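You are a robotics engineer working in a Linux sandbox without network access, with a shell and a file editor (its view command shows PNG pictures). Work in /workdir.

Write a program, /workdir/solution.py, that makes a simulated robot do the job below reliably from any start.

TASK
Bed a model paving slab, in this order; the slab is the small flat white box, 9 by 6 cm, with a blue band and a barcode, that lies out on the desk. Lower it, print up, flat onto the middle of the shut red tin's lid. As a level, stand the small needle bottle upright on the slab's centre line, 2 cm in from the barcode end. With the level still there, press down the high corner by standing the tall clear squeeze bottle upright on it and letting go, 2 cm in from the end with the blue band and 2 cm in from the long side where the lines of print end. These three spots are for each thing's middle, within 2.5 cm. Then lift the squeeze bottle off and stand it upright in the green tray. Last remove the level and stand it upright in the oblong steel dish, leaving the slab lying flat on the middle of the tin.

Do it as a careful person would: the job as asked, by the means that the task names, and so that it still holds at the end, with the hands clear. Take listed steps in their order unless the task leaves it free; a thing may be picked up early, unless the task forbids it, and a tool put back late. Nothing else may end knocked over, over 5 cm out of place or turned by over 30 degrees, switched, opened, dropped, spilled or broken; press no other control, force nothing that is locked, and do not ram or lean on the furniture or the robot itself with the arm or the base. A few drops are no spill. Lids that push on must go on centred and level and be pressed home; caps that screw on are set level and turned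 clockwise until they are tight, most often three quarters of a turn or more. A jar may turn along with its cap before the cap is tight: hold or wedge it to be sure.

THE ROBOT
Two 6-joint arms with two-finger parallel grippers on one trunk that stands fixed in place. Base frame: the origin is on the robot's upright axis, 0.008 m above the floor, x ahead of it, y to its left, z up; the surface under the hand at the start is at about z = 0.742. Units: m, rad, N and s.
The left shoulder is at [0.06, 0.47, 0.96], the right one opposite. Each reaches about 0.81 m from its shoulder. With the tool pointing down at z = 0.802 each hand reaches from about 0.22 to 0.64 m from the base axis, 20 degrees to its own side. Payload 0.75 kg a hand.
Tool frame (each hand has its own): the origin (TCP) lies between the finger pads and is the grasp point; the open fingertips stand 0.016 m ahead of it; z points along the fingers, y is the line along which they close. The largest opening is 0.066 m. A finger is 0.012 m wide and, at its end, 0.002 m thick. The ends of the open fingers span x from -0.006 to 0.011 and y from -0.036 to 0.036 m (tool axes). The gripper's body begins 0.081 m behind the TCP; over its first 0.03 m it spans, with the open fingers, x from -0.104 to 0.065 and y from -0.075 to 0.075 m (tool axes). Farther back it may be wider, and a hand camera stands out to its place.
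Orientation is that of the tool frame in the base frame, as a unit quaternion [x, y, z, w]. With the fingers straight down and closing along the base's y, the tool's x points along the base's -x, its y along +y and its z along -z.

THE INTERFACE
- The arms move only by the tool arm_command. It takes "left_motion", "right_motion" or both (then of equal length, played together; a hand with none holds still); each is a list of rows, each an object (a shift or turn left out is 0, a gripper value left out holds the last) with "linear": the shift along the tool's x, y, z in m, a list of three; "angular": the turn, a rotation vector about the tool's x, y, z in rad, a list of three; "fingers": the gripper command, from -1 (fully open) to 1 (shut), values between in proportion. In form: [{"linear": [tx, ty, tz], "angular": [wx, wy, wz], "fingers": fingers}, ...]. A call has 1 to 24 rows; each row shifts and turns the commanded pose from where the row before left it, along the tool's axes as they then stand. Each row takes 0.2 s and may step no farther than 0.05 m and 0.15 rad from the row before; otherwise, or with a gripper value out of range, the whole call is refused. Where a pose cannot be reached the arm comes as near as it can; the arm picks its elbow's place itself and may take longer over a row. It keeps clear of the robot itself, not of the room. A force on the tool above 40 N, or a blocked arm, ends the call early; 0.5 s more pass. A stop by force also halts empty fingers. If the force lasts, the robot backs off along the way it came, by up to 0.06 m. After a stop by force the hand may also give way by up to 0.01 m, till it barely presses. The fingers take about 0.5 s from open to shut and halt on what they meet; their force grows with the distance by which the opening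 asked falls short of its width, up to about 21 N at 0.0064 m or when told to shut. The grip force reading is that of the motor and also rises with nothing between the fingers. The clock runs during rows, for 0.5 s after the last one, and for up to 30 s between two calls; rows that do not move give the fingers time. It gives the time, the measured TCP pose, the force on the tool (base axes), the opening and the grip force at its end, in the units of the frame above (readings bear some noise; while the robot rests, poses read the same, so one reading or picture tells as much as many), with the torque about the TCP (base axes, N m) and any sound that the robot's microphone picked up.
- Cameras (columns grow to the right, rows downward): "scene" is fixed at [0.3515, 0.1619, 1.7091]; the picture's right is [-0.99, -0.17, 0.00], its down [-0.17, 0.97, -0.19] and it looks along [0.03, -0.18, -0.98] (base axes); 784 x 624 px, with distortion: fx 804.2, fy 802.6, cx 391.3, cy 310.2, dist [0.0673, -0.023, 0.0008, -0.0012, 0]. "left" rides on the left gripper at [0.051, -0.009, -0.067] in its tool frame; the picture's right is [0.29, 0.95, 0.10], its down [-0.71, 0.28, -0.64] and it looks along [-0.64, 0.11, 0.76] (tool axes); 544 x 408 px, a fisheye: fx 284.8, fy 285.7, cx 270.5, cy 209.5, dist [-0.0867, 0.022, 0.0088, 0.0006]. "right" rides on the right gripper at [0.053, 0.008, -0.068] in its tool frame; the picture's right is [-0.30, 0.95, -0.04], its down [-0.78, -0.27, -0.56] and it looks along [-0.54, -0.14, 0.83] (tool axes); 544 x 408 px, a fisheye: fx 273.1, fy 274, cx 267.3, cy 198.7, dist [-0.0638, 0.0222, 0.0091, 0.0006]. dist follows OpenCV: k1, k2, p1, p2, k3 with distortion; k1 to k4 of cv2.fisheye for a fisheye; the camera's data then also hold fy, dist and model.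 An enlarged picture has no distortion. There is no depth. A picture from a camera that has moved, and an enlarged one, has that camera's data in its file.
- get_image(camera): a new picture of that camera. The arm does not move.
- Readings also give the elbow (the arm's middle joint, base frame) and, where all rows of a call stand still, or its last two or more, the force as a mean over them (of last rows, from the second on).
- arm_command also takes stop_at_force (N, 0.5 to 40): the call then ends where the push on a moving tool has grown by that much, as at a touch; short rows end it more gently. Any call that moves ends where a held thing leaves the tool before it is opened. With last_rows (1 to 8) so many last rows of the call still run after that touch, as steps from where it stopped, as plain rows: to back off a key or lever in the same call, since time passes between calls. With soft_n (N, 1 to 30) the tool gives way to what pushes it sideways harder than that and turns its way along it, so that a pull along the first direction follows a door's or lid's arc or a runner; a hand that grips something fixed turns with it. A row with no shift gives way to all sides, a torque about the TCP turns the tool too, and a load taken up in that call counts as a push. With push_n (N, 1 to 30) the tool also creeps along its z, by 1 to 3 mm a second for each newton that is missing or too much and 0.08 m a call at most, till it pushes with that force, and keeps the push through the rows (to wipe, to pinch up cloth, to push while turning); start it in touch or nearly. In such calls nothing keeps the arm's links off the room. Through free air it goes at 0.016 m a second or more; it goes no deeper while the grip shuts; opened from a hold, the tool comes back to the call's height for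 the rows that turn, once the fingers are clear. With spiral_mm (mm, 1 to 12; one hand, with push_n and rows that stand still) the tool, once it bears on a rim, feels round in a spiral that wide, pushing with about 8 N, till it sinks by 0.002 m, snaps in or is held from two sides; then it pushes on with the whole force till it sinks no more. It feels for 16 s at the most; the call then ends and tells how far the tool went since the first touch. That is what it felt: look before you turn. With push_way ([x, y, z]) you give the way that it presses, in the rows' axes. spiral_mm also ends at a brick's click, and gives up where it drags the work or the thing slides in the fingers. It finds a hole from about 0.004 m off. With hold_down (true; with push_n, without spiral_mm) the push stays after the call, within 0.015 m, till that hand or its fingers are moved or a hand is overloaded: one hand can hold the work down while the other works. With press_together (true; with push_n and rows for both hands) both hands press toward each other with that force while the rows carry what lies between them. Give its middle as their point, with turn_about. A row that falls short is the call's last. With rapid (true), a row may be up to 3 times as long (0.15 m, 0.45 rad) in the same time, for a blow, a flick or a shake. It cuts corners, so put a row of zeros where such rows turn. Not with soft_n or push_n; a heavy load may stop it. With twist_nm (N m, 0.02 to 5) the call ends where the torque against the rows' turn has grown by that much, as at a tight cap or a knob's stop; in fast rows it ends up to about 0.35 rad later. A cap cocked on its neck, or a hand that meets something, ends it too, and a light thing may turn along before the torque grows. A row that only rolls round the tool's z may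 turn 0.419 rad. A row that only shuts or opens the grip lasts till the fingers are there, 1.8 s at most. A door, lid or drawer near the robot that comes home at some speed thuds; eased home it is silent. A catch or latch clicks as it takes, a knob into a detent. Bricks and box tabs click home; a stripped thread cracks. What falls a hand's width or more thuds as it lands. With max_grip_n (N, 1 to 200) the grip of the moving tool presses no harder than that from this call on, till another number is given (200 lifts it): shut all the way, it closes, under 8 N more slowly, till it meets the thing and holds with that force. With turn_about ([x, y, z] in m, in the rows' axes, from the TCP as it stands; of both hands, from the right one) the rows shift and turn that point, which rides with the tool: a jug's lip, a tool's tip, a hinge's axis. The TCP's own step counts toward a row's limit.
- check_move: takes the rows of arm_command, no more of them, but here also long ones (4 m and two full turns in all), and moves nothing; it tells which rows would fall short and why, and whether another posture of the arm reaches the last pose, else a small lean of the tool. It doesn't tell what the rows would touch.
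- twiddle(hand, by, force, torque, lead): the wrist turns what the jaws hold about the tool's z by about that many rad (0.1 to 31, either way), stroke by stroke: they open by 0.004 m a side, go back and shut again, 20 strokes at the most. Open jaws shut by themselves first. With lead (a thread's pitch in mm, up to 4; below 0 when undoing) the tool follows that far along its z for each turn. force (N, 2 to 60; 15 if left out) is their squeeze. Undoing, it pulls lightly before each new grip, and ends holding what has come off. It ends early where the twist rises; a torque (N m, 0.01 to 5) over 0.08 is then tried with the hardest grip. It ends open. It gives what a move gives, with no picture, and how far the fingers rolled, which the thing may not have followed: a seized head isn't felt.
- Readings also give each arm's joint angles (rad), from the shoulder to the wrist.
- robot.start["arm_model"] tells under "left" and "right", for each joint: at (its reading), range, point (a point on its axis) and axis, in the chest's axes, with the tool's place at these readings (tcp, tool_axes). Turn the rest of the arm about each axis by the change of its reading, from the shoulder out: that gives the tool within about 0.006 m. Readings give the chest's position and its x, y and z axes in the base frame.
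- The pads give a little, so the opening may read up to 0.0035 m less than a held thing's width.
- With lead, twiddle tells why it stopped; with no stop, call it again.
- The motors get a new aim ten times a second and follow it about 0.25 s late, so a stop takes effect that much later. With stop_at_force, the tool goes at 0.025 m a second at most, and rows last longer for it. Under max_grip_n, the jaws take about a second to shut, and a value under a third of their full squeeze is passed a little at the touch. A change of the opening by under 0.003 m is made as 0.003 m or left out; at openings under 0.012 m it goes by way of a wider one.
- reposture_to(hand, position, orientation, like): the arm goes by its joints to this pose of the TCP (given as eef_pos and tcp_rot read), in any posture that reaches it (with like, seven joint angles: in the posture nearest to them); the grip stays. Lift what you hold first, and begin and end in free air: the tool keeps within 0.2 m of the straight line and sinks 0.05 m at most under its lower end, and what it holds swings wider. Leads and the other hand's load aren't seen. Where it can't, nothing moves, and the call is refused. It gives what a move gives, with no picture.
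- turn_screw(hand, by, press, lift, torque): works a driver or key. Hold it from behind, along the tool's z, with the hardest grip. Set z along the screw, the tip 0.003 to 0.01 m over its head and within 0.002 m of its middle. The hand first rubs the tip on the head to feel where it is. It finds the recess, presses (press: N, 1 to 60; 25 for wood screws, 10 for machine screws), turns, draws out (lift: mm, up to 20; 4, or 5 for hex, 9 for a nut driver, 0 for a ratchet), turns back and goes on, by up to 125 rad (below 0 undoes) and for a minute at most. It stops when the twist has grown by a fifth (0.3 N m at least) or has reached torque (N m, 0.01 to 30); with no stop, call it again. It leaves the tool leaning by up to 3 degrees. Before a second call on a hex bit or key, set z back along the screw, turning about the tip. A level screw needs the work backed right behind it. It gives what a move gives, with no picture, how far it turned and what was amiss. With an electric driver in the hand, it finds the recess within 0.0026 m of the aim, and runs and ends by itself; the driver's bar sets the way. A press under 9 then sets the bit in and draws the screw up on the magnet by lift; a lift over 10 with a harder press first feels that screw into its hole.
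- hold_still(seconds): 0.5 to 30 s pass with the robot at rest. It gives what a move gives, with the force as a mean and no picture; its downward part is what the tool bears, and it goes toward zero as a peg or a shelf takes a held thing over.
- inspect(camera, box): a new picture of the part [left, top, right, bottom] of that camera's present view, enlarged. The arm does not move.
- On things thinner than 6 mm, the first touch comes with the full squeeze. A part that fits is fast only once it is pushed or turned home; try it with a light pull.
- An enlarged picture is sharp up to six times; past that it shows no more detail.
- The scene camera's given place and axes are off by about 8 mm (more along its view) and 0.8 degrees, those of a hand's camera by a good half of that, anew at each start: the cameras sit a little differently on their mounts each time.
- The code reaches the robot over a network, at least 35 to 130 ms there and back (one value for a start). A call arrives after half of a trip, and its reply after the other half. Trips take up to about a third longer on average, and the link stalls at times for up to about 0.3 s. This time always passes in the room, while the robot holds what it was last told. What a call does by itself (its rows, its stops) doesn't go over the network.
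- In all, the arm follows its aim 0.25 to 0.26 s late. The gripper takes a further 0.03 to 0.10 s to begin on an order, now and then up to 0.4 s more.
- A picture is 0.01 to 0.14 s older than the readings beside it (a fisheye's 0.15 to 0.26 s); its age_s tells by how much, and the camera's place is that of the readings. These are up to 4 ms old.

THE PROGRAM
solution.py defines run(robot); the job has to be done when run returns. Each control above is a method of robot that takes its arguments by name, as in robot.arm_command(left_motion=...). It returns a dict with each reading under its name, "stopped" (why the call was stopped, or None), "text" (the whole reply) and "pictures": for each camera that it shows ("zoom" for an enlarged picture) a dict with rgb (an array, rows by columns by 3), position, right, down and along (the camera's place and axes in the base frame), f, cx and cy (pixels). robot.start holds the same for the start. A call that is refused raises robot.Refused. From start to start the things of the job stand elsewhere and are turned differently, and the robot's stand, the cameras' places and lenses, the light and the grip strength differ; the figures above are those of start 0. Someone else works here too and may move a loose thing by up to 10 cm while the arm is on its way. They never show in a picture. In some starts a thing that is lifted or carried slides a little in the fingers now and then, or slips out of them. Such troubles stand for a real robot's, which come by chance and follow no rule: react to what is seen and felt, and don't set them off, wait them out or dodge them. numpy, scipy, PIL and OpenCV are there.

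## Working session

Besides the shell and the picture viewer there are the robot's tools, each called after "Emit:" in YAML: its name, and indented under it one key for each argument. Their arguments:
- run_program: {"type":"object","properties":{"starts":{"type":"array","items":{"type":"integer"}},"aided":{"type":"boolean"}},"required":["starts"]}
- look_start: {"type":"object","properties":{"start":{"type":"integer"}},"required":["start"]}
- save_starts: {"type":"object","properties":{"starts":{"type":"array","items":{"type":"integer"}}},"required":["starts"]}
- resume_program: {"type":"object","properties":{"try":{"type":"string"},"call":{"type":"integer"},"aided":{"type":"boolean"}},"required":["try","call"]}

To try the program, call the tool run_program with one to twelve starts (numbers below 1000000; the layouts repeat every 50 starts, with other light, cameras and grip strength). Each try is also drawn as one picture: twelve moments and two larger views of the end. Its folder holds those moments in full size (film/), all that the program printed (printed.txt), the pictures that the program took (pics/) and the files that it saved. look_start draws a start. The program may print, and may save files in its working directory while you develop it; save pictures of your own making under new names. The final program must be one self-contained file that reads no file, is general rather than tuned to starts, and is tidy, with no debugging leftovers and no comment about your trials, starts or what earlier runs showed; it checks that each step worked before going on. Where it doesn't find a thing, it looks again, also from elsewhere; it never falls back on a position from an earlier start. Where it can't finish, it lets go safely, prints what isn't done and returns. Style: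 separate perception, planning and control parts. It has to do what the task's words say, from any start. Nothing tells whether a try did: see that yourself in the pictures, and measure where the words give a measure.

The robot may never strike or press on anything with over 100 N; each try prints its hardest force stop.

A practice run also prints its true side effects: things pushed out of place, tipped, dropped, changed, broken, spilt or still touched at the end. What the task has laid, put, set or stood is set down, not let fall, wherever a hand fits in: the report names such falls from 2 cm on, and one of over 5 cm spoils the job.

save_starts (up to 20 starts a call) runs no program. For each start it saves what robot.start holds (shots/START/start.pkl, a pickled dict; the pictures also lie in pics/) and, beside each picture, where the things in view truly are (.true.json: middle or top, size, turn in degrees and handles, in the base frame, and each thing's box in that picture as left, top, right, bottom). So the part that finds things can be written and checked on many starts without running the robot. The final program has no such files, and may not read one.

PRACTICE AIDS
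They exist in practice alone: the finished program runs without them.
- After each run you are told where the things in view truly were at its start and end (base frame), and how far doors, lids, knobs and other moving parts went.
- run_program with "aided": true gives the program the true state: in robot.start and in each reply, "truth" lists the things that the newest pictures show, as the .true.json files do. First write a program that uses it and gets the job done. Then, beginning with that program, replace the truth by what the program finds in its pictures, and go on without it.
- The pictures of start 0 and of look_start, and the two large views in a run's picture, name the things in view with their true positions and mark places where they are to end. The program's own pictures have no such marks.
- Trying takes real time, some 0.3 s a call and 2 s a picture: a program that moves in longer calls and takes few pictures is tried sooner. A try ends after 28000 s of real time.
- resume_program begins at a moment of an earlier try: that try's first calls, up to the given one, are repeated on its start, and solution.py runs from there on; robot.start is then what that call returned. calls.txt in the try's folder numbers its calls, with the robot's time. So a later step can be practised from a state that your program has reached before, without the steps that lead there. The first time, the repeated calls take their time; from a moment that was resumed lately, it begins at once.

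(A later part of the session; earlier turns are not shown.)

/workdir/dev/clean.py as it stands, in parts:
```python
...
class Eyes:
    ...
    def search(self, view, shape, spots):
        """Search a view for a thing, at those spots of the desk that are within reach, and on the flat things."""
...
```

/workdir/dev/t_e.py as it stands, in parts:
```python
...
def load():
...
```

Emit:
run_program:
  starts: [150,151,152,153,154,155,156,157,158,159,160,161]
  aided: true

```text
start 150: the program ran to its end; ended at 357 s after 191 calls; force stops 0; side effects: needle bottle tipped; picture: runs/020_start150/film.png
truly, at the start (base frame, m): boxed charge port middle [0.39, -0.031, 0.75], turned 106.0 degrees; red battery tin middle [0.375, 0.095, 0.76], turned 129.0 degrees; needle bottle middle [0.447, -0.158, 0.766], turned 86.0 degrees; squeeze bottle middle [0.385, 0.229, 0.785], turned -57.0 degrees; green ready tray top [0.626, 0.246, 0.743], turned 89.0 degrees; steel parts dish top [0.38, -0.151, 0.743], turned 103.0 degrees; nozzle cap middle [0.385, 0.229, 0.837], turned -57.0 degrees; battery tin lid middle [0.376, 0.097, 0.779], turned to -0.0 degrees (shut 0.0, open 100.0); needle cap middle [0.455, -0.134, 0.801], turned 86.0 degrees; steel parts dish middle [0.38, -0.151, 0.748], turned 103.0 degrees; black desk speaker middle [0.61, 0.071, 0.772], turned 119.0 degrees; green ready tray middle [0.626, 0.246, 0.752], turned 89.0 degrees; black flex cable middle [0.608, -0.1, 0.758], turned 101.0 degrees; small parts bag middle [0.611, -0.098, 0.757], its own corners [[0.632, -0.14, 0.756], [0.638, -0.061, 0.756], [0.59, -0.057, 0.756], [0.584, -0.136, 0.756]], 100% lying open
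truly, at the end (base frame, m): boxed charge port middle [0.377, 0.095, 0.787], turned 114.0 degrees; red battery tin middle [0.375, 0.095, 0.76], turned 129.0 degrees; needle bottle middle [0.52, 0.207, 0.757], turned -115.0 degrees; squeeze bottle middle [0.626, 0.241, 0.787], turned -36.0 degrees; green ready tray top [0.626, 0.246, 0.743], turned 89.0 degrees; steel parts dish top [0.38, -0.151, 0.743], turned 103.0 degrees
truly, parts that move: battery tin lid turns from 0 (shut) to 100 (open) degrees: -0 at the start, -0 to -0 on the way, -0 at the end; large box lid turns from 0 (shut) to 104 (open) degrees: 103.9 at the start, 103.9 to 103.9 on the way, 103.9 at the end
Trouble: the left arm stopped (stopped in row 9 (left hand): the held thing left the tool; the commanded pose is now the measured one).
Trouble: no way to move the needle bottle to its place.
Trouble: no way to move the needle bottle to its place.
Trouble: no way to move the needle bottle to its place.
Trouble: no way to move the needle bottle to its place.
Not done: the needle bottle is still to go to the steel dish.
calls 192 clock 329.3 cpu 60

start 151: the program ran to its end; ended at 534 s after 272 calls; force stops 0; side effects: none; picture: runs/020_start151/film.png
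truly, at the start (base frame, m): boxed charge port middle [0.497, -0.107, 0.76], turned 96.0 degrees; red battery tin middle [0.469, 0.158, 0.77], turned 6.0 degrees; needle bottle middle [0.496, -0.21, 0.776], turned 74.0 degrees; squeeze bottle middle [0.42, 0.293, 0.795], turned 74.0 degrees; green ready tray top [0.637, 0.197, 0.754], turned 84.0 degrees; steel parts dish top [0.391, -0.187, 0.753], turned 109.0 degrees; battery tin lid middle [0.469, 0.156, 0.789], turned to -0.0 degrees (shut 0.0, open 100.0); nozzle cap middle [0.42, 0.293, 0.847], turned 74.0 degrees; steel parts dish middle [0.391, -0.187, 0.758], turned 109.0 degrees; needle cap middle [0.509, -0.188, 0.811], turned 74.0 degrees; black desk speaker middle [0.64, 0.038, 0.807], turned 140.0 degrees; green ready tray middle [0.637, 0.197, 0.762], turned 84.0 degrees; black flex cable middle [0.632, -0.141, 0.768], turned 101.0 degrees; small parts bag middle [0.635, -0.139, 0.767], its own corners [[0.656, -0.181, 0.767], [0.662, -0.101, 0.767], [0.615, -0.098, 0.766], [0.608, -0.177, 0.766]], 100% lying open
truly, at the end (base frame, m): boxed charge port middle [0.471, 0.155, 0.798], turned 97.0 degrees; red battery tin middle [0.469, 0.158, 0.77], turned 6.0 degrees; needle bottle middle [0.401, -0.207, 0.777], turned 122.0 degrees; squeeze bottle middle [0.608, 0.197, 0.797], turned 68.0 degrees; green ready tray top [0.637, 0.197, 0.754], turned 84.0 degrees; steel parts dish top [0.391, -0.187, 0.753], turned 109.0 degrees
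truly, parts that move: battery tin lid turns from 0 (shut) to 100 (open) degrees: -0 at the start, -0 to -0 on the way, -0 at the end; large box lid turns from 0 (shut) to 104 (open) degrees: 103.9 at the start, 103.9 to 103.9 on the way, 103.9 at the end
Done.
calls 273 clock 533.2 cpu 51

start 152: the program ran to its end; ended at 353 s after 173 calls; force stops 0; side effects: none; picture: runs/020_start152/film.png
truly, at the start (base frame, m): boxed charge port middle [0.395, -0.027, 0.759], turned 78.0 degrees; red battery tin middle [0.497, 0.067, 0.769], turned -77.0 degrees; needle bottle middle [0.434, -0.24, 0.775], turned 81.0 degrees; squeeze bottle middle [0.494, 0.274, 0.794], turned 107.0 degrees; green ready tray top [0.64, 0.253, 0.752], turned 97.0 degrees; steel parts dish top [0.387, -0.123, 0.752], turned 94.0 degrees; steel parts dish middle [0.387, -0.123, 0.757], turned 94.0 degrees; needle cap middle [0.444, -0.217, 0.81], turned 81.0 degrees; nozzle cap middle [0.494, 0.274, 0.846], turned 107.0 degrees; battery tin lid middle [0.495, 0.067, 0.788], turned to -0.0 degrees (shut 0.0, open 100.0)
truly, at the end (base frame, m): boxed charge port middle [0.501, 0.065, 0.796], turned 77.0 degrees; red battery tin middle [0.497, 0.067, 0.769], turned -77.0 degrees; needle bottle middle [0.412, -0.126, 0.776], turned -172.0 degrees; squeeze bottle middle [0.64, 0.252, 0.796], turned 122.0 degrees; steel parts dish top [0.387, -0.123, 0.752], turned 94.0 degrees
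truly, parts that move: battery tin lid turns from 0 (shut) to 100 (open) degrees: -0 at the start, -0 to -0 on the way, -0 at the end; large box lid turns from 0 (shut) to 104 (open) degrees: 103.9 at the start, 103.9 to 103.9 on the way, 103.9 at the end; small box lid turns from 0 (shut) to 104 (open) degrees: 103.9 at the start, 103.9 to 103.9 on the way, 103.9 at the end
Done.
calls 174 clock 351.9 cpu 38

start 153: the program ran to its end; ended at 392 s after 195 calls; force stops 0; side effects: none; picture: runs/020_start153/film.png
truly, at the start (base frame, m): boxed charge port middle [0.347, 0.002, 0.766], turned 96.0 degrees; red battery tin middle [0.392, 0.135, 0.776], turned -157.0 degrees; needle bottle middle [0.46, -0.134, 0.782], turned 83.0 degrees; squeeze bottle middle [0.389, 0.25, 0.801], turned -53.0 degrees; green ready tray top [0.581, 0.294, 0.759], turned 108.0 degrees; steel parts dish top [0.352, -0.111, 0.759], turned 108.0 degrees; nozzle cap middle [0.389, 0.25, 0.853], turned -53.0 degrees; battery tin lid middle [0.391, 0.137, 0.795], turned to -0.0 degrees (shut 0.0, open 100.0); steel parts dish middle [0.352, -0.111, 0.764], turned 108.0 degrees; needle cap middle [0.469, -0.111, 0.817], turned 83.0 degrees; black desk speaker middle [0.604, 0.138, 0.791], turned 111.0 degrees; green ready tray middle [0.581, 0.294, 0.768], turned 108.0 degrees; black flex cable middle [0.592, -0.04, 0.774], turned 102.0 degrees; small parts bag middle [0.595, -0.039, 0.773], its own corners [[0.617, -0.08, 0.773], [0.621, -0.001, 0.773], [0.573, 0.002, 0.773], [0.569, -0.078, 0.773]], 100% lying open
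truly, at the end (base frame, m): boxed charge port middle [0.395, 0.133, 0.803], turned 96.0 degrees; red battery tin middle [0.392, 0.135, 0.776], turned -157.0 degrees; needle bottle middle [0.38, -0.116, 0.783], turned -170.0 degrees; squeeze bottle middle [0.582, 0.292, 0.803], turned -54.0 degrees; steel parts dish top [0.352, -0.111, 0.759], turned 108.0 degrees; needle cap middle [0.355, -0.114, 0.818], turned -170.0 degrees
truly, parts that move: battery tin lid turns from 0 (shut) to 100 (open) degrees: -0 at the start, -0 to -0 on the way, -0 at the end; large box lid turns from 0 (shut) to 104 (open) degrees: 103.9 at the start, 103.9 to 103.9 on the way, 103.9 at the end
Done.
calls 196 clock 391.2 cpu 45

start 154: the program ran to its end; ended at 327 s after 168 calls; force stops 0; side effects: none; picture: runs/020_start154/film.png
truly, at the start (base frame, m): boxed charge port middle [0.448, -0.194, 0.758], turned 74.0 degrees; red battery tin middle [0.364, 0.024, 0.768], turned -7.0 degrees; needle bottle middle [0.43, -0.283, 0.774], turned 67.0 degrees; squeeze bottle middle [0.364, 0.229, 0.793], turned -43.0 degrees; green ready tray top [0.653, 0.16, 0.752], turned 80.0 degrees; steel parts dish top [0.346, -0.206, 0.751], turned 92.0 degrees; battery tin lid middle [0.364, 0.022, 0.787], turned to -0.0 degrees (shut 0.0, open 100.0); nozzle cap middle [0.364, 0.229, 0.846], turned -43.0 degrees; needle cap middle [0.445, -0.262, 0.809], turned 67.0 degrees; steel parts dish middle [0.346, -0.206, 0.756], turned 92.0 degrees; black desk speaker middle [0.629, -0.019, 0.78], turned 133.0 degrees; black flex cable middle [0.597, -0.186, 0.766], turned 95.0 degrees; small parts bag middle [0.6, -0.186, 0.765], its own corners [[0.616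, -0.229, 0.765], [0.631, -0.151, 0.765], [0.584, -0.142, 0.764], [0.569, -0.22, 0.764]], 100% lying open; green ready tray middle [0.653, 0.16, 0.76], turned 80.0 degrees; tablet screen middle [0.646, -0.212, 0.762], turned 83.0 degrees; earpiece speaker middle [0.654, -0.224, 0.766], turned 61.0 degrees
truly, at the end (base frame, m): boxed charge port middle [0.366, 0.025, 0.796], turned 81.0 degrees; red battery tin middle [0.364, 0.024, 0.768], turned -7.0 degrees; needle bottle middle [0.357, -0.224, 0.775], turned 131.0 degrees; squeeze bottle middle [0.624, 0.164, 0.795], turned -17.0 degrees; green ready tray top [0.653, 0.16, 0.752], turned 80.0 degrees; steel parts dish top [0.346, -0.206, 0.751], turned 92.0 degrees; needle cap middle [0.346, -0.202, 0.811], turned 131.0 degrees; steel parts dish middle [0.346, -0.206, 0.756], turned 92.0 degrees
truly, parts that move: battery tin lid turns from 0 (shut) to 100 (open) degrees: -0 at the start, -0 to -0 on the way, -0 at the end; large box lid turns from 0 (shut) to 104 (open) degrees: 103.9 at the start, 103.9 to 103.9 on the way, 103.9 at the end; small box lid turns from 0 (shut) to 104 (open) degrees: 104 at the start, 104 to 104 on the way, 104 at the end
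Done.
calls 169 clock 326.5 cpu 35

start 155: the program ran to its end; ended at 410 s after 202 calls; force stops 0; side effects: none; picture: runs/020_start155/film.png
truly, at the start (base frame, m): boxed charge port middle [0.413, -0.073, 0.753], turned 87.0 degrees; red battery tin middle [0.514, 0.041, 0.763], turned 39.0 degrees; needle bottle middle [0.466, -0.306, 0.769], turned 104.0 degrees; squeeze bottle middle [0.466, 0.211, 0.788], turned 87.0 degrees; green ready tray top [0.647, 0.185, 0.747], turned 69.0 degrees; steel parts dish top [0.382, -0.182, 0.746], turned 99.0 degrees; nozzle cap middle [0.466, 0.211, 0.84], turned 87.0 degrees; battery tin lid middle [0.515, 0.039, 0.782], turned to -0.0 degrees (shut 0.0, open 100.0); steel parts dish middle [0.382, -0.182, 0.751], turned 99.0 degrees; needle cap middle [0.466, -0.281, 0.804], turned 104.0 degrees; black desk speaker middle [0.639, 0.025, 0.779], turned 89.0 degrees; green ready tray middle [0.647, 0.185, 0.755], turned 69.0 degrees; black flex cable middle [0.615, -0.146, 0.761], turned 97.0 degrees; small parts bag middle [0.619, -0.145, 0.76], its own corners [[0.636, -0.188, 0.76], [0.649, -0.109, 0.76], [0.601, -0.102, 0.76], [0.589, -0.181, 0.76]], 100% lying open; large box lid middle [0.651, -0.348, 0.82], turned to 103.9 degrees (shut 0.0, open 104.0)
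truly, at the end (base frame, m): boxed charge port middle [0.516, 0.04, 0.791], turned 80.0 degrees; red battery tin middle [0.514, 0.041, 0.763], turned 39.0 degrees; needle bottle middle [0.364, -0.164, 0.77], turned -28.0 degrees; squeeze bottle middle [0.62, 0.195, 0.79], turned 86.0 degrees; green ready tray top [0.647, 0.185, 0.747], turned 69.0 degrees; steel parts dish top [0.382, -0.182, 0.746], turned 99.0 degrees; needle cap middle [0.383, -0.18, 0.805], turned -28.0 degrees
truly, parts that move: battery tin lid turns from 0 (shut) to 100 (open) degrees: -0 at the start, -0 to -0 on the way, -0 at the end; large box lid turns from 0 (shut) to 104 (open) degrees: 103.9 at the start, 103.9 to 103.9 on the way, 103.9 at the end; small box lid turns from 0 (shut) to 104 (open) degrees: 103.9 at the start, 103.9 to 103.9 on the way, 103.9 at the end; warming plate dial turns from 0 (shut) to 270 (open) degrees: 0 at the start, 0 to 0 on the way, 0 at the end
Done.
calls 203 clock 409.8 cpu 40

start 156: the program ran to its end; ended at 349 s after 176 calls; force stops 0; side effects: none; picture: runs/020_start156/film.png
truly, at the start (base frame, m): boxed charge port middle [0.452, -0.038, 0.749], turned 109.0 degrees; red battery tin middle [0.378, 0.067, 0.759], turned 112.0 degrees; needle bottle middle [0.458, -0.274, 0.765], turned 106.0 degrees; squeeze bottle middle [0.374, 0.265, 0.784], turned -85.0 degrees; green ready tray top [0.562, 0.221, 0.743], turned 83.0 degrees; steel parts dish top [0.344, -0.173, 0.743], turned 79.0 degrees; nozzle cap middle [0.374, 0.265, 0.837], turned -85.0 degrees; battery tin lid middle [0.38, 0.068, 0.778], turned to -0.0 degrees (shut 0.0, open 100.0); steel parts dish middle [0.344, -0.173, 0.747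], turned 79.0 degrees; needle cap middle [0.457, -0.249, 0.8], turned 106.0 degrees; black flex cable middle [0.572, -0.12, 0.758], turned 102.0 degrees; small parts bag middle [0.575, -0.119, 0.756], its own corners [[0.597, -0.161, 0.756], [0.602, -0.081, 0.756], [0.554, -0.078, 0.756], [0.549, -0.158, 0.756]], 100% lying open; black desk speaker middle [0.57, 0.047, 0.774], turned 34.0 degrees; green ready tray middle [0.562, 0.221, 0.751], turned 83.0 degrees; tablet screen middle [0.624, -0.139, 0.754], turned 90.0 degrees; earpiece speaker middle [0.634, -0.15, 0.758], turned 69.0 degrees
truly, at the end (base frame, m): boxed charge port middle [0.38, 0.068, 0.787], turned 109.0 degrees; red battery tin middle [0.378, 0.067, 0.759], turned 112.0 degrees; needle bottle middle [0.322, -0.156, 0.767], turned -14.0 degrees; squeeze bottle middle [0.563, 0.218, 0.786], turned -66.0 degrees; green ready tray top [0.562, 0.221, 0.743], turned 83.0 degrees; steel parts dish top [0.344, -0.173, 0.743], turned 79.0 degrees; needle cap middle [0.344, -0.168, 0.802], turned -14.0 degrees; steel parts dish middle [0.344, -0.173, 0.747], turned 79.0 degrees
truly, parts that move: battery tin lid turns from 0 (shut) to 100 (open) degrees: -0 at the start, -0 to -0 on the way, -0 at the end; large box lid turns from 0 (shut) to 104 (open) degrees: 103.9 at the start, 103.9 to 103.9 on the way, 103.9 at the end; small box lid turns from 0 (shut) to 104 (open) degrees: 103.9 at the start, 103.9 to 103.9 on the way, 103.9 at the end; warming plate dial turns from 0 (shut) to 270 (open) degrees: 0 at the start, 0 to 0 on the way, 0 at the end
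Done.
calls 177 clock 348.0 cpu 35

start 157: the program ran to its end; ended at 511 s after 247 calls; force stops 0; side effects: none; picture: runs/020_start157/film.png
truly, at the start (base frame, m): boxed charge port middle [0.482, -0.141, 0.756], turned 94.0 degrees; red battery tin middle [0.445, 0.09, 0.766], turned -82.0 degrees; needle bottle middle [0.441, -0.288, 0.772], turned 91.0 degrees; squeeze bottle middle [0.403, 0.204, 0.791], turned -88.0 degrees; green ready tray top [0.6, 0.234, 0.75], turned 94.0 degrees; steel parts dish top [0.383, -0.184, 0.749], turned 84.0 degrees; nozzle cap middle [0.403, 0.204, 0.843], turned -88.0 degrees; needle cap middle [0.446, -0.264, 0.807], turned 91.0 degrees; battery tin lid middle [0.443, 0.089, 0.785], turned to -0.0 degrees (shut 0.0, open 100.0); steel parts dish middle [0.383, -0.184, 0.754], turned 84.0 degrees; black desk speaker middle [0.624, 0.066, 0.805], turned 133.0 degrees; black flex cable middle [0.626, -0.105, 0.764], turned 105.0 degrees; small parts bag middle [0.629, -0.103, 0.763], its own corners [[0.652, -0.143, 0.763], [0.654, -0.064, 0.763], [0.606, -0.063, 0.763], [0.604, -0.143, 0.763]], 100% lying open
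truly, at the end (base frame, m): boxed charge port middle [0.447, 0.088, 0.794], turned 98.0 degrees; red battery tin middle [0.445, 0.089, 0.766], turned -82.0 degrees; needle bottle middle [0.391, -0.206, 0.773], turned 112.0 degrees; squeeze bottle middle [0.602, 0.232, 0.793], turned -68.0 degrees; green ready tray top [0.6, 0.234, 0.75], turned 94.0 degrees; steel parts dish top [0.383, -0.184, 0.749], turned 84.0 degrees
truly, parts that move: battery tin lid turns from 0 (shut) to 100 (open) degrees: -0 at the start, -0 to -0 on the way, -0 at the end; large box lid turns from 0 (shut) to 104 (open) degrees: 103.9 at the start, 103.9 to 103.9 on the way, 103.9 at the end; small box lid turns from 0 (shut) to 104 (open) degrees: 103.9 at the start, 103.9 to 103.9 on the way, 103.9 at the end
Trouble: the slab has moved.
Done.
calls 248 clock 510.2 cpu 46

start 158: the program ran to its end; ended at 349 s after 170 calls; force stops 0; side effects: none; picture: runs/020_start158/film.png
truly, at the start (base frame, m): boxed charge port middle [0.363, -0.126, 0.758], turned 92.0 degrees; red battery tin middle [0.382, 0.013, 0.768], turned 54.0 degrees; needle bottle middle [0.423, -0.291, 0.774], turned 82.0 degrees; squeeze bottle middle [0.451, 0.237, 0.793], turned 17.0 degrees; green ready tray top [0.635, 0.146, 0.752], turned 101.0 degrees; steel parts dish top [0.355, -0.216, 0.751], turned 92.0 degrees; battery tin lid middle [0.384, 0.011, 0.787], turned to -0.0 degrees (shut 0.0, open 100.0); nozzle cap middle [0.451, 0.237, 0.846], turned 17.0 degrees; needle cap middle [0.432, -0.268, 0.809], turned 82.0 degrees; steel parts dish middle [0.355, -0.216, 0.756], turned 92.0 degrees; black desk speaker middle [0.636, -0.017, 0.781], turned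 84.0 degrees; green ready tray middle [0.635, 0.146, 0.76], turned 101.0 degrees; black flex cable middle [0.605, -0.185, 0.766], turned 96.0 degrees; small parts bag middle [0.608, -0.184, 0.765], its own corners [[0.625, -0.228, 0.765], [0.639, -0.149, 0.765], [0.591, -0.14, 0.765], [0.577, -0.219, 0.765]], 100% lying open
truly, at the end (base frame, m): boxed charge port middle [0.387, 0.017, 0.796], turned 93.0 degrees; red battery tin middle [0.383, 0.013, 0.768], turned 54.0 degrees; needle bottle middle [0.364, -0.191, 0.775], turned -96.0 degrees; squeeze bottle middle [0.605, 0.155, 0.795], turned 31.0 degrees; green ready tray top [0.635, 0.146, 0.752], turned 101.0 degrees; steel parts dish top [0.355, -0.216, 0.751], turned 92.0 degrees; needle cap middle [0.356, -0.215, 0.811], turned -96.0 degrees; steel parts dish middle [0.355, -0.216, 0.756], turned 92.0 degrees
truly, parts that move: battery tin lid turns from 0 (shut) to 100 (open) degrees: -0 at the start, -0 to -0 on the way, -0 at the end; large box lid turns from 0 (shut) to 104 (open) degrees: 103.9 at the start, 103.9 to 103.9 on the way, 103.9 at the end; warming plate dial turns from 0 (shut) to 270 (open) degrees: 0 at the start, 0 to 0 on the way, 0 at the end
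Done.
calls 171 clock 348.5 cpu 33

start 159: the program ran to its end; ended at 360 s after 176 calls; force stops 0; side effects: none; picture: runs/020_start159/film.png
truly, at the start (base frame, m): boxed charge port middle [0.427, -0.102, 0.764], turned 75.0 degrees; red battery tin middle [0.378, 0.052, 0.774], turned 159.0 degrees; needle bottle middle [0.408, -0.23, 0.78], turned 85.0 degrees; squeeze bottle middle [0.442, 0.287, 0.799], turned 146.0 degrees; green ready tray top [0.571, 0.251, 0.758], turned 75.0 degrees; steel parts dish top [0.315, -0.129, 0.757], turned 84.0 degrees; battery tin lid middle [0.379, 0.054, 0.793], turned to -0.0 degrees (shut 0.0, open 100.0); nozzle cap middle [0.442, 0.287, 0.852], turned 146.0 degrees; needle cap middle [0.416, -0.207, 0.815], turned 85.0 degrees; steel parts dish middle [0.315, -0.129, 0.762], turned 84.0 degrees; black desk speaker middle [0.566, 0.084, 0.789], turned 61.0 degrees; green ready tray middle [0.571, 0.251, 0.766], turned 75.0 degrees; black flex cable middle [0.55, -0.095, 0.772], turned 98.0 degrees; large box lid middle [0.589, -0.297, 0.832], turned to 103.9 degrees (shut 0.0, open 104.0); small parts bag middle [0.553, -0.094, 0.771], its own corners [[0.571, -0.137, 0.771], [0.583, -0.058, 0.771], [0.535, -0.051, 0.771], [0.524, -0.131, 0.771]], 100% lying open; tablet screen middle [0.6, -0.118, 0.768], turned 86.0 degrees
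truly, at the end (base frame, m): boxed charge port middle [0.381, 0.053, 0.802], turned 83.0 degrees; red battery tin middle [0.378, 0.052, 0.774], turned 159.0 degrees; needle bottle middle [0.339, -0.131, 0.782], turned 179.0 degrees; squeeze bottle middle [0.574, 0.249, 0.801], turned 150.0 degrees; green ready tray top [0.571, 0.251, 0.758], turned 75.0 degrees; steel parts dish top [0.315, -0.129, 0.757], turned 84.0 degrees; needle cap middle [0.314, -0.125, 0.817], turned 179.0 degrees; steel parts dish middle [0.315, -0.129, 0.762], turned 84.0 degrees
truly, parts that move: battery tin lid turns from 0 (shut) to 100 (open) degrees: -0 at the start, -0 to -0 on the way, -0 at the end; large box lid turns from 0 (shut) to 104 (open) degrees: 103.9 at the start, 103.9 to 103.9 on the way, 103.9 at the end; small box lid turns from 0 (shut) to 104 (open) degrees: 103.9 at the start, 103.9 to 103.9 on the way, 103.9 at the end
Done.
calls 177 clock 359.1 cpu 37

start 160: the program ran to its end; ended at 391 s after 199 calls; force stops 0; side effects: none; picture: runs/020_start160/film.png
truly, at the start (base frame, m): boxed charge port middle [0.38, -0.051, 0.752], turned 88.0 degrees; red battery tin middle [0.363, 0.083, 0.762], turned -116.0 degrees; needle bottle middle [0.492, -0.237, 0.768], turned 91.0 degrees; squeeze bottle middle [0.455, 0.307, 0.787], turned 72.0 degrees; green ready tray top [0.603, 0.277, 0.746], turned 89.0 degrees; steel parts dish top [0.405, -0.154, 0.746], turned 111.0 degrees; battery tin lid middle [0.361, 0.084, 0.782], turned to -0.0 degrees (shut 0.0, open 100.0); nozzle cap middle [0.455, 0.307, 0.84], turned 72.0 degrees; steel parts dish middle [0.405, -0.154, 0.75], turned 111.0 degrees; needle cap middle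 [0.498, -0.212, 0.804], turned 91.0 degrees; black desk speaker middle [0.615, 0.1, 0.776], turned 137.0 degrees; black flex cable middle [0.631, -0.075, 0.76], turned 106.0 degrees; small parts bag middle [0.635, -0.074, 0.759], its own corners [[0.659, -0.113, 0.759], [0.658, -0.034, 0.759], [0.61, -0.034, 0.759], [0.611, -0.114, 0.758]], 100% lying open; green ready tray middle [0.603, 0.277, 0.754], turned 89.0 degrees
truly, at the end (base frame, m): boxed charge port middle [0.365, 0.078, 0.79], turned 88.0 degrees; red battery tin middle [0.363, 0.083, 0.762], turned -116.0 degrees; needle bottle middle [0.428, -0.157, 0.77], turned 180.0 degrees; squeeze bottle middle [0.609, 0.273, 0.789], turned 80.0 degrees; green ready tray top [0.603, 0.277, 0.746], turned 89.0 degrees; steel parts dish top [0.405, -0.154, 0.746], turned 111.0 degrees
truly, parts that move: battery tin lid turns from 0 (shut) to 100 (open) degrees: -0 at the start, -0 to -0 on the way, -0 at the end; large box lid turns from 0 (shut) to 104 (open) degrees: 103.9 at the start, 103.9 to 103.9 on the way, 103.9 at the end; small box lid turns from 0 (shut) to 104 (open) degrees: 103.9 at the start, 103.9 to 103.9 on the way, 103.9 at the end
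Trouble: the left arm stopped (stopped in row 7 (left hand): the held thing left the tool; the commanded pose is now the measured one).
Done.
calls 200 clock 389.9 cpu 39

start 161: the program ran to its end; ended at 413 s after 206 calls; force stops 0; side effects: none; picture: runs/020_start161/film.png
truly, at the start (base frame, m): boxed charge port middle [0.442, -0.187, 0.758], turned 79.0 degrees; red battery tin middle [0.357, 0.035, 0.768], turned 128.0 degrees; needle bottle middle [0.356, -0.322, 0.774], turned 86.0 degrees; squeeze bottle middle [0.295, 0.192, 0.793], turned -120.0 degrees; green ready tray top [0.553, 0.198, 0.752], turned 93.0 degrees; steel parts dish top [0.329, -0.194, 0.751], turned 81.0 degrees; needle cap middle [0.363, -0.298, 0.809], turned 86.0 degrees; steel parts dish middle [0.329, -0.194, 0.756], turned 81.0 degrees; nozzle cap middle [0.295, 0.192, 0.845], turned -120.0 degrees; battery tin lid middle [0.359, 0.036, 0.787], turned to -0.0 degrees (shut 0.0, open 100.0); black flex cable middle [0.556, -0.138, 0.766], turned 101.0 degrees; small parts bag middle [0.56, -0.137, 0.765], its own corners [[0.58, -0.179, 0.765], [0.587, -0.099, 0.765], [0.539, -0.095, 0.764], [0.532, -0.174, 0.764]], 100% lying open; large box lid middle [0.606, -0.337, 0.825], turned to 103.9 degrees (shut 0.0, open 104.0); tablet screen middle [0.608, -0.158, 0.762], turned 89.0 degrees; earpiece speaker middle [0.617, -0.169, 0.766], turned 67.0 degrees; tablet housing middle [0.612, -0.16, 0.754], turned 89.0 degrees
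truly, at the end (base frame, m): boxed charge port middle [0.358, 0.039, 0.796], turned 87.0 degrees; red battery tin middle [0.357, 0.035, 0.768], turned 128.0 degrees; needle bottle middle [0.316, -0.215, 0.775], turned 68.0 degrees; squeeze bottle middle [0.555, 0.197, 0.795], turned -86.0 degrees; green ready tray top [0.553, 0.198, 0.752], turned 93.0 degrees; steel parts dish top [0.329, -0.194, 0.751], turned 80.0 degrees; needle cap middle [0.33, -0.195, 0.81], turned 68.0 degrees; steel parts dish middle [0.329, -0.194, 0.756], turned 80.0 degrees
truly, parts that move: battery tin lid turns from 0 (shut) to 100 (open) degrees: -0 at the start, -0 to -0 on the way, -0 at the end; large box lid turns from 0 (shut) to 104 (open) degrees: 103.9 at the start, 103.9 to 103.9 on the way, 103.9 at the end; small box lid turns from 0 (shut) to 104 (open) degrees: 103.9 at the start, 103.9 to 103.9 on the way, 103.9 at the end
Done.
calls 207 clock 412.3 cpu 94
```

```bash
cd /workdir && OMP_NUM_THREADS=1 python dev/t_steps.py 20 | cut -c1-200; grep -n STOPPED runs/020_start150/trace.txt runs/020_start160/trace.txt | cut -c1-80; dev/tr 20 150 148 180 'go [lr]' | head -40; grep -E "missing \['|ADOPT|\?|!" runs/020_start161/trace.txt | cut -c1-150
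```

```text
020_start150  slab/level/press off [-1. -2.] [ 2. -1.] [-1.  4.] picks 5 maxtilt [1, 90, 6] ['STOPPED stopped in row 9 (left hand): the held thing left th', 'TROUBLE the left arm stopped (stopped in r
020_start151  slab/level/press off [ 2. -3.] [-5. -1.] [-2.  0.] picks 8 maxtilt [1, 2, 0] []
020_start152  slab/level/press off [3. 3.] [1. 0.] [ 4. -3.] picks 5 maxtilt [1, 25, 1] []
020_start153  slab/level/press off [-2.  3.] [-1.  1.] [-0.  0.] picks 6 maxtilt [1, 1, 1] []
020_start154  slab/level/press off [2. 1.] [ 2. -2.] [-2.  1.] picks 5 maxtilt [1, 1, 2] []
020_start155  slab/level/press off [ 1. -2.] [2. 1.] [-1. -1.] picks 6 maxtilt [3, 24, 0] []
020_start156  slab/level/press off [ 0. -2.] [ 0. -3.] [0. 1.] picks 5 maxtilt [0, 18, 1] []
020_start157  slab/level/press off [1. 2.] [ 1. -0.] [-1.  0.] picks 8 maxtilt [1, 22, 1] ['TROUBLE the slab has moved']
020_start158  slab/level/press off [ 6. -1.] [ 1. -0.] [-1.  3.] picks 5 maxtilt [1, 10, 2] []
020_start159  slab/level/press off [-2. -2.] [ 2. -2.] [-1.  0.] picks 5 maxtilt [2, 1, 0] []
020_start160  slab/level/press off [4. 4.] [ 1. -3.] [-1.  4.] picks 6 maxtilt [1, 11, 1] ['STOPPED stopped in row 7 (left hand): the held thing left th', 'TROUBLE the left arm stopped (stopped in row
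020_start161  slab/level/press off [ 3. -3.] [ 0. -3.] [2. 2.] picks 5 maxtilt [0, 12, 1] []
runs/020_start150/trace.txt:192:125  247.7 STOPPED stopped in row 9 (left hand):
runs/020_start160/trace.txt:191:124  247.3 STOPPED stopped in row 7 (left hand):
148 reach miss [-1.2,0.0,-1.8] [3.8,-1.3,-0.5] at [340.3,91.4,125.7]
149 see left red 1.00/0.59 ste 1.00/0.63 sla 0.96/0.61 nee 0.67/0.63 squ 0.78/1.00 S=5
152 fingers (0,) 0.0367 [348.0,87.8,106.1]
153 TRUE nozzle cap [0.346,0.09,0.892] yaw -13.0 tilt 0
153 PUT red[-3,-2] gre[-4,-3] ste[-3,-2] sla[-3,-2] nee[-2,-3]
154 TRUE nozzle cap [0.531,0.154,0.966] yaw -24.0 tilt 2
154 TRUE needle cap [0.542,0.171,0.752] yaw -115.0 tilt 90
155 TRUE nozzle cap [0.624,0.239,0.845] yaw -33.0 tilt 0
156 held NOT SEEN
156 see left gre 1.00/0.38 S=6
157 TRUE nozzle cap [0.634,0.236,0.84] yaw -35.0 tilt 6
158 TRUE nozzle cap [0.632,0.238,0.84] yaw -35.0 tilt 5
159 TRUE nozzle cap [0.634,0.24,0.84] yaw -35.0 tilt 5
159 reach miss [-16.7,-2.3,-17.0] [2.1,-44.0,-9.0] at [631.2,234.4,85.3]
161 TRUE nozzle cap [0.632,0.241,0.84] yaw -36.0 tilt 4
162 held ([11.5,0.1,20.3],[2.8,3.8,1.6])
162 see left gre 1.00/0.36 S=2
162 lowered off [-7.9,-1.4,2.5] tilt 2.3
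163 TRUE nozzle cap [0.626,0.241,0.839] yaw -36.0 tilt 0
163 fingers (0.066,3) 0.066 [629.9,234.2,78.8]
165 see left gre 0.96/0.61 S=0
166 see left squ 0.88/1.00 S=2
170 see scene red 1.00/1.00 gre 1.00/1.00 ste 1.00/1.00 sla 1.00/1.00 S=3
171 see scene squ 0.97/1.00 S=4
172 see scene sla 1.00/1.00 S=1
  4   10.0   ADOPT red tin [366.9, 20.8, 0.0] yaw 128
  5   10.0   ADOPT green tray [559.5, 182.2, 0.0] yaw 93
  6   10.0   ADOPT slab [449.8, -197.4, 0.0] yaw 79
  7   10.0   ADOPT steel dish [343.4, -200.7, 0.0] yaw 81
 21   10.0   ADOPT needle bottle [369.6, -306.5, 0.0] yaw 89
 21   10.0 survey missing ['squeeze bottle'] desk 0.7492 red[6, -10] sla[6, -9] ste[13, -5] nee[7, -8]
 22   10.0    see scene red 1.00/1.00 gre 1.00/1.00 sla 0.95/1.00 ste! 1.00/1.00 S=5
 35   10.0 survey missing ['squeeze bottle'] desk 0.7482 red[7, -7] sla[7, -6] ste[7, -7] nee[8, -6]
 66  125.8   ADOPT squeeze bottle [286.5, 197.2, 0.0] yaw -1
114  225.6    see right red 0.95/0.49 gre 0.88/0.34 ste? 0.93/0.59 sla 0.92/0.51 S=4
```

View /workdir/runs/020_start150/film.png

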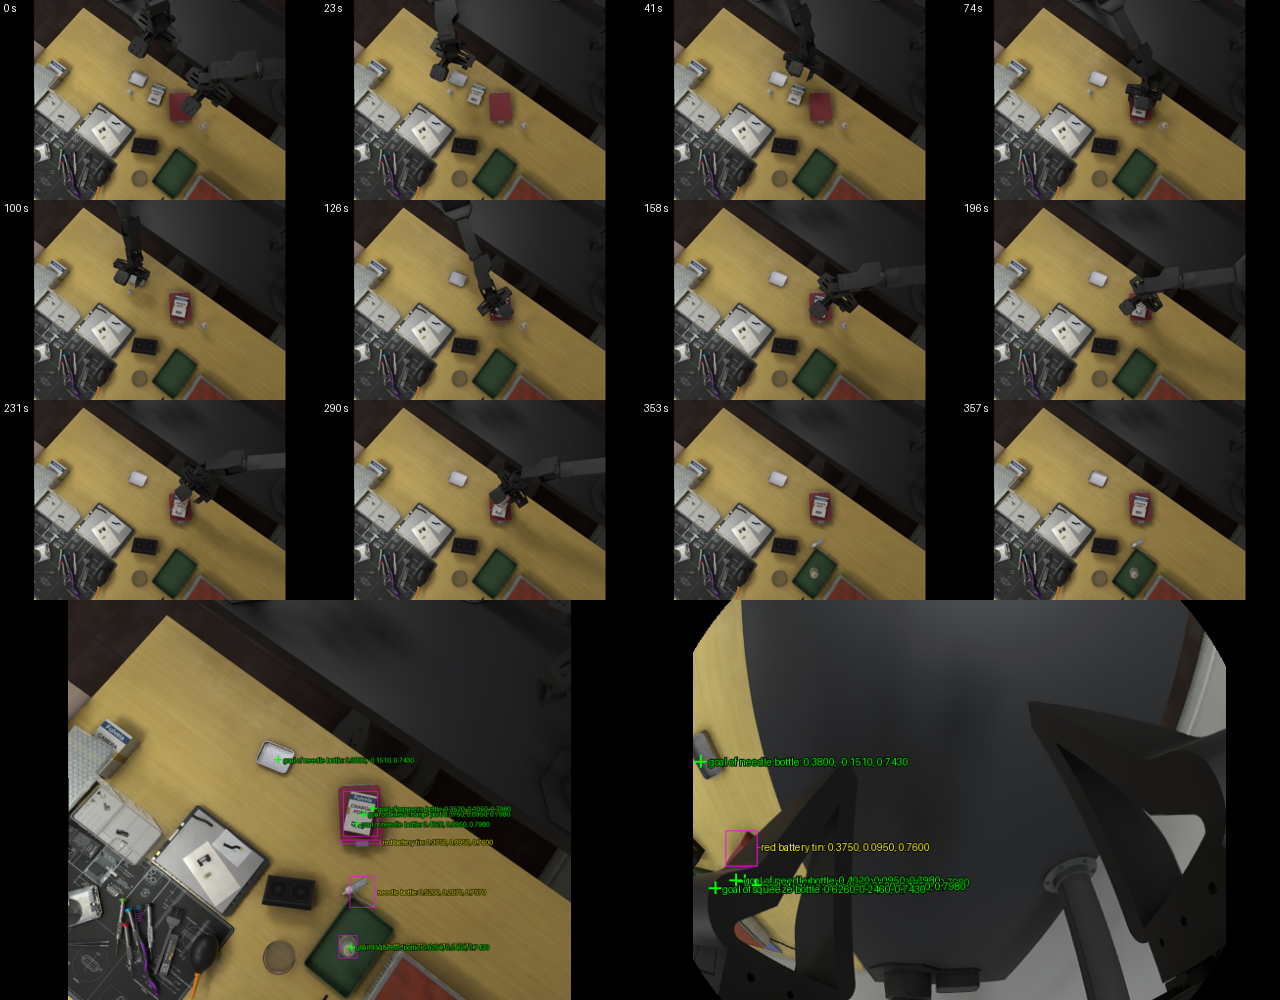

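```bash
cd /workdir && dev/tr 20 150 105 156 'zzz' | grep -v -E "see |reach miss" | head -70; echo; dev/tr 20 160 120 136 | grep -v "see "; echo; grep -H "held" runs/01[2-9]_*/trace.txt runs/020*/trace.txt | python -c "
import sys,re
for l in sys.stdin:
    m=re.search(r'held \(\[(.*?)\], \[(.*?)\]',l)
    if not m: print(l.strip()[:100]); continue
    a=eval(m.group(1)); b=eval(m.group(2))
    if max(map(abs,a))>5 or max(map(abs,b))>7: print(l.strip()[:120])
"
```

```text
105 go l err [0.5,-1.1,0.5] q [-2,0,-1,2,-4,1] z 213.2
108 go l err [0.1,-0.3,1.0] q [0,2,-6,-1,6,2] z 241.0
109 go l err [0.8,-0.9,-3.5] q [3,9,6,2,-10,1] z 240.9
112 survey missing [] desk 0.7430 red[-3,-3] gre[-3,-3] ste[-3,-3] sla[-2,-3] nee[-3,-2] squ[-3,-2]
112 TAKE red[-3,-3] gre[-3,-3] ste[-3,-3] sla[-2,-3] nee[-3,-2] squ[-3,-2]
112 PLAN squeeze bottle left cost 1.2 ('lean 20',[1.4,-1.4,49.0],'from',[346.3,90.3,54.0],'to',[622.9,243.2,1.5])
112 PICK red[-3,-3] gre[-3,-3] ste[-3,-3] sla[-2,-3] nee[-3,-2] squ[-3,-2]
114 go l err [-2.2,-1.1,-1.5] q [-3,2,0,-6,0,8] z 204.8
116 fingers (0.066,) 0.0656 [309.9,99.2,205.1]
117 go l err [0.2,0.5,-2.1] q [0,5,0,4,1,-6] z 157.3
119 go l err [-0.6,-0.9,-0.3] q [0,1,-2,-7,-1,8] z 123.3
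121 go l err [-0.6,-0.0,0.5] q [-1,-2,0,-2,2,0] z 103.4
123 fingers (0,) 0.0364 [347.2,89.3,103.6]
124 TRUE nozzle cap [0.348,0.092,0.916] yaw -21.0 tilt 0
124 go l err [-0.1,0.1,0.1] q [-2,-1,2,5,-1,-1] z 128.6
124 PUT red[-4,-2] gre[-4,-3] ste[-3,-2] sla[-3,-3] nee[-2,-2]
125 TRUE nozzle cap [0.347,0.092,0.891] yaw -10.0 tilt 0
125 STOPPED stopped in row 9 (left hand): the held thing left the tool; the commanded pose is now the measured one
125 TROUBLE the left arm stopped (stopped in row 9 (left hand): the held thing left the tool; the commanded pose is now the measured one)
125 FREE_HANDS red[-4,-2] gre[-4,-3] ste[-3,-2] sla[-3,-3] nee[-2,-2]
126 fingers (0,) 0.0 [347.4,88.5,209.9]
127 fingers (0.046,3) 0.0459 [347.3,89.1,209.8]
128 go l err [-0.9,-0.2,9.5] q [-4,-20,0,7,0,-5] z 249.5
129 fingers (0.066,) 0.066 [345.6,88.1,251.6]
130 go l err [0.6,-0.2,0.0] q [-13,-4,4,18,-5,-12] z 243.6
138 ADOPT squeeze bottle [344.7,89.5,54.0] yaw 114
138 survey missing [] desk 0.7433 red[-3,-2] gre[-3,-3] ste[-3,-3] sla[-2,-3] nee[-3,-2] squ[-2,-2]
138 TAKE red[-3,-2] gre[-3,-3] ste[-3,-3] sla[-2,-3] nee[-3,-2] squ[-2,-2]
138 PLAN squeeze bottle left cost 1.4 ('lean 20',[-1.4,-1.4,49.0],'from',[344.7,89.5,54.0],'to',[622.6,243.2,1.5])
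138 PICK red[-3,-2] gre[-3,-3] ste[-3,-3] sla[-2,-3] nee[-3,-2] squ[-2,-2]
140 go l err [-0.6,-0.1,6.1] q [-1,-13,-2,-1,6,-2] z 212.4
143 fingers (0.066,) 0.066 [310.2,101.9,212.5]
144 go l err [1.3,1.7,3.9] q [4,-13,8,3,-6,0] z 163.2
145 go l err [-0.8,-0.1,4.6] q [-3,-11,1,5,4,-7] z 163.9
146 go l err [-0.2,-1.2,2.2] q [-3,-3,-2,3,1,-7] z 161.5
148 go l err [0.5,-0.2,2.1] q [2,-4,-1,-5,1,6] z 125.7
150 go l err [0.6,-0.8,2.9] q [3,-5,-3,-10,1,9] z 105.9
152 fingers (0,) 0.0367 [348.0,87.8,106.1]
153 TRUE nozzle cap [0.346,0.09,0.892] yaw -13.0 tilt 0
153 go l err [-0.7,-0.7,3.7] q [0,-10,3,-4,-2,4] z 134.8
153 PUT red[-3,-2] gre[-4,-3] ste[-3,-2] sla[-3,-2] nee[-2,-3]
154 TRUE nozzle cap [0.531,0.154,0.966] yaw -24.0 tilt 2
154 TRUE needle cap [0.542,0.171,0.752] yaw -115.0 tilt 90
155 TRUE nozzle cap [0.624,0.239,0.845] yaw -33.0 tilt 0
155 go l err [-1.3,-3.7,3.1] q [-3,-6,3,-13,0,4] z 91.7
156 held NOT SEEN

120 go l err [-0.5,0.1,-0.7] q [-2,-1,5,3,-7,-7] z 101.9
122 fingers (0,) 0.0367 [340.1,90.4,102.1]
123 TRUE nozzle cap [0.337,0.089,0.918] yaw 42.0 tilt 0
123 go l err [-1.2,-0.1,-0.9] q [-3,0,3,2,-2,-2] z 126.2
123 PUT red[0,4] gre[-2,5] ste[2,4] sla[0,4] nee[1,4]
124 TRUE nozzle cap [0.336,0.088,0.894] yaw 36.0 tilt 0
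124 STOPPED stopped in row 7 (left hand): the held thing left the tool; the commanded pose is now the measured one
124 TROUBLE the left arm stopped (stopped in row 7 (left hand): the held thing left the tool; the commanded pose is now the measured one)
124 FREE_HANDS red[0,4] gre[-2,5] ste[2,4] sla[0,4] nee[1,4]
125 fingers (0,) 0.0 [338.0,87.9,199.3]
126 fingers (0.046,3) 0.046 [337.6,87.8,199.3]
127 go l err [-3.2,-0.1,9.7] q [-5,-24,5,-2,-1,-2] z 249.7
128 fingers (0.066,) 0.0658 [334.2,87.5,250.5]
129 go l err [-0.9,-1.2,-3.4] q [-18,4,8,18,-18,-16] z 240.8

runs/012_start2/trace.txt:190  391.2   held ([6.7, 0.1, 18.0], [-0.5, -0.7, 0.4])
runs/012_start37/trace.txt:162  323.9   held ([1.4, -0.4, -11.8], [-0.0, 0.2, -1.4])
runs/012_start8/trace.txt:122  234.6   held ([5.2, 0.3, 15.0], [0.1, 0.3, -0.7])
runs/013_start11/trace.txt: 62  129.3   held NOT SEEN
runs/013_start11/trace.txt: 66  136.8   held NOT SEEN
runs/013_start11/trace.txt: 98  199.2   held ([-1.4, 0.3, 19.3], [-0.1, -0.2, 1.0])
runs/015_start18/trace.txt: 34   69.4   held ([0.9, 0.1, 6.4], [-0.4, -0.9, -0.1])
runs/016_start29/trace.txt: 34   68.3   held ([0.9, -0.1, 6.4], [-0.2, 0.2, 0.1])
runs/016_start29/trace.txt: 35   72.1 STOPPED stopped in row 8 (left hand): the held thing left the 
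runs/016_start29/trace.txt: 35   72.1 TROUBLE the left arm stopped (stopped in row 8 (left hand): th
runs/016_start29/trace.txt: 73  145.0   held ([-0.7, -0.2, -5.2], [0.4, -1.2, -0.3])
runs/016_start29/trace.txt:    found = sight(view, across @ self.world.lens(view), arm.load, across 
runs/019_start29/trace.txt:131  269.2   held ([-1.0, 0.1, 23.3], [-0.4, 0.2, -1.9])
runs/019_start34/trace.txt: 75  154.5   held NOT SEEN
runs/020_start150/trace.txt:125  247.7 STOPPED stopped in row 9 (left hand): the held thing left the
runs/020_start150/trace.txt:125  247.7 TROUBLE the left arm stopped (stopped in row 9 (left hand): t
runs/020_start150/trace.txt:156  298.5   held NOT SEEN
runs/020_start150/trace.txt:162  312.6   held ([11.5, 0.1, 20.3], [2.8, 3.8, 1.6])
runs/020_start152/trace.txt: 42   80.1   held ([2.8, 0.2, 6.7], [-0.3, 0.1, 0.5])
runs/020_start152/trace.txt:160  326.1   held ([5.2, 0.1, 4.0], [0.0, 2.4, 0.0])
runs/020_start154/trace.txt:124  245.0   held ([10.9, 0.7, 21.3], [-0.9, -1.0, -0.7])
runs/020_start155/trace.txt: 32   62.6   held ([-0.3, -0.3, 6.6], [-0.8, 1.5, -0.3])
runs/020_start157/trace.txt:201  410.9   held ([4.2, 0.3, 20.3], [-0.2, 0.4, -0.6])
runs/020_start160/trace.txt:124  247.3 STOPPED stopped in row 7 (left hand): the held thing left the
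runs/020_start160/trace.txt:124  247.3 TROUBLE the left arm stopped (stopped in row 7 (left hand): t
```

```bash
cd /workdir && cat > dev/t_slide.py <<'E'
import pickle,sys,glob,numpy as np
from scipy.spatial.transform import Rotation as R
np.set_printoptions(precision=0,suppress=True,linewidth=170)
W={'boxed charge port':.0587,'needle cap':.0191,'nozzle cap':.0366}
N=0;M=0
for d in sorted(sum([glob.glob(f'runs/{int(a):03d}_*') for a in sys.argv[1:]],[])):
    try: L=pickle.load(open(d+'/log.pkl','rb'))
    except Exception: continue
    M+=1; held=None; c=0
    for i,(n,k,r) in enumerate(L):
        if n!='arm_command': continue
        h='left' if 'left_motion' in k else 'right'
        T={t['name']:t for t in r.get('truth') or [] if 'centre' in t}
        f=[x['fingers'] for x in k[h+'_motion'] if 'fingers' in x]
        if f and f[-1]==1 and not held:
            nm=min(W,key=lambda x:abs(W[x]-r[h+'_gripper_width']))
            if abs(W[nm]-r[h+'_gripper_width'])<.005: held=[nm,None,i,r['clock'],r[h+'_eef_pos'][2],r['clock'],r[h+'_eef_pos'][2]]; N+=1; c+=1
        elif f and f[-1]<1: held=None
        if held and held[0] in T:
            p=R.from_quat(r[h+'_tcp_rot']).inv().apply(np.subtract(T[held[0]]['centre'],r[h+'_eef_pos']))*1000
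            if held[1] is not None and (abs(p-held[1])[2]>4.5):
                print(d[5:],'carry',c,held[0][:6],'call',i,'+%d'%(i-held[2]),'t %.1f-%.1f'%(held[5]-held[3],r['clock']-held[3]),'lift %.0f->%.0f'%(1000*(held[6]-held[4]),1000*(r[h+'_eef_pos'][2]-held[4])),p-held[1],'w',r[h+'_gripper_width'],'STOP' if r['stopped'] else '')
            held[1]=p; held[5]=r['clock']; held[6]=r[h+'_eef_pos'][2]
    del L
print(M,N)
E
OMP_NUM_THREADS=1 python dev/t_slide.py 10 11 12 13 15 16 19 20
```

```text
011_start5 carry 2 needle call 69 +2 t 2.5-8.0 lift 24->127 [ 1. -1.  5.] w 0.0189 
012_start2 carry 6 nozzle call 187 +1 t 0.0-2.5 lift 0->24 [ 7. -1. 19.] w 0.0367 
012_start7 carry 2 needle call 62 +3 t 7.2-11.8 lift 61->79 [-10.   1.  -6.] w 0.0186 
012_start7 carry 5 needle call 154 +3 t 7.2-11.7 lift 24->-5 [ 1. -8.  6.] w 0.0186 
012_start8 carry 4 nozzle call 119 +1 t 0.0-2.5 lift 0->24 [ 5.  0. 14.] w 0.0363 
013_start11 carry 3 nozzle call 96 +1 t 0.0-2.6 lift 0->28 [ 0.  2. 20.] w 0.036 
015_start18 carry 1 boxed  call 33 +4 t 6.7-13.9 lift 75->100 [ 0. -0.  7.] w 0.0587 
016_start16 carry 2 needle call 67 +3 t 7.6-12.2 lift 86->88 [  5. -10.  -5.] w 0.0191 
016_start23 carry 7 needle call 212 +2 t 2.5-7.7 lift 25->-14 [-1.  1.  8.] w 0.0189 
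016_start29 carry 1 boxed  call 33 +4 t 6.6-12.4 lift 71->96 [ 2. -1.  7.] w 0.0585 
016_start29 carry 1 boxed  call 35 +6 t 12.4-16.2 lift 96->99 [ 6. 32. 55.] w 0.0323 STOP
019_start29 carry 4 nozzle call 129 +1 t 0.0-2.6 lift 0->26 [-1. -1. 22.] w 0.036 
019_start32 carry 5 needle call 154 +2 t 2.5-6.7 lift 25->13 [ 2.  0. -5.] w 0.0189 
019_start36 carry 6 needle call 181 +2 t 2.6-6.0 lift 25->25 [-2. -0. -6.] w 0.0193 
019_start38 carry 2 needle call 72 +2 t 2.6-7.7 lift 22->83 [ 2.  3. -6.] w 0.0191 
020_start150 carry 4 nozzle call 125 +2 t 2.6-5.9 lift 25->106 [ 35.   8. 100.] w 0.0 STOP
020_start150 carry 5 nozzle call 153 +1 t 0.0-3.1 lift 0->29 [ 9.  1. 26.] w 0.0326 
020_start150 carry 5 nozzle call 160 +8 t 20.7-24.5 lift -20->-26 [-2. -1. -6.] w 0.0343 
020_start152 carry 1 boxed  call 38 +6 t 13.2-17.8 lift 96->74 [ 2. -1.  5.] w 0.0582 
020_start152 carry 5 needle call 159 +2 t 2.6-7.5 lift 23->-19 [3. 1. 5.] w 0.0192 
020_start154 carry 4 nozzle call 121 +1 t 0.0-2.6 lift 0->25 [ 9.  2. 19.] w 0.036 
020_start155 carry 1 boxed  call 30 +1 t 0.0-2.6 lift 0->22 [ 0. -0.  7.] w 0.0585 
020_start157 carry 4 needle call 139 +2 t 2.6-7.3 lift 27->59 [ 0.  6. -5.] w 0.0187 
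020_start157 carry 4 needle call 140 +3 t 7.3-11.9 lift 59->76 [-9.  1. -5.] w 0.0187 
020_start157 carry 6 nozzle call 198 +1 t 0.0-2.6 lift 0->23 [ 4.  1. 20.] w 0.036 
020_start157 carry 7 needle call 231 +2 t 2.7-7.4 lift 21->24 [9. 1. 5.] w 0.019 
020_start160 carry 4 nozzle call 124 +2 t 2.6-5.2 lift 24->97 [20. -2. 95.] w 0.0068 STOP
69 307
```

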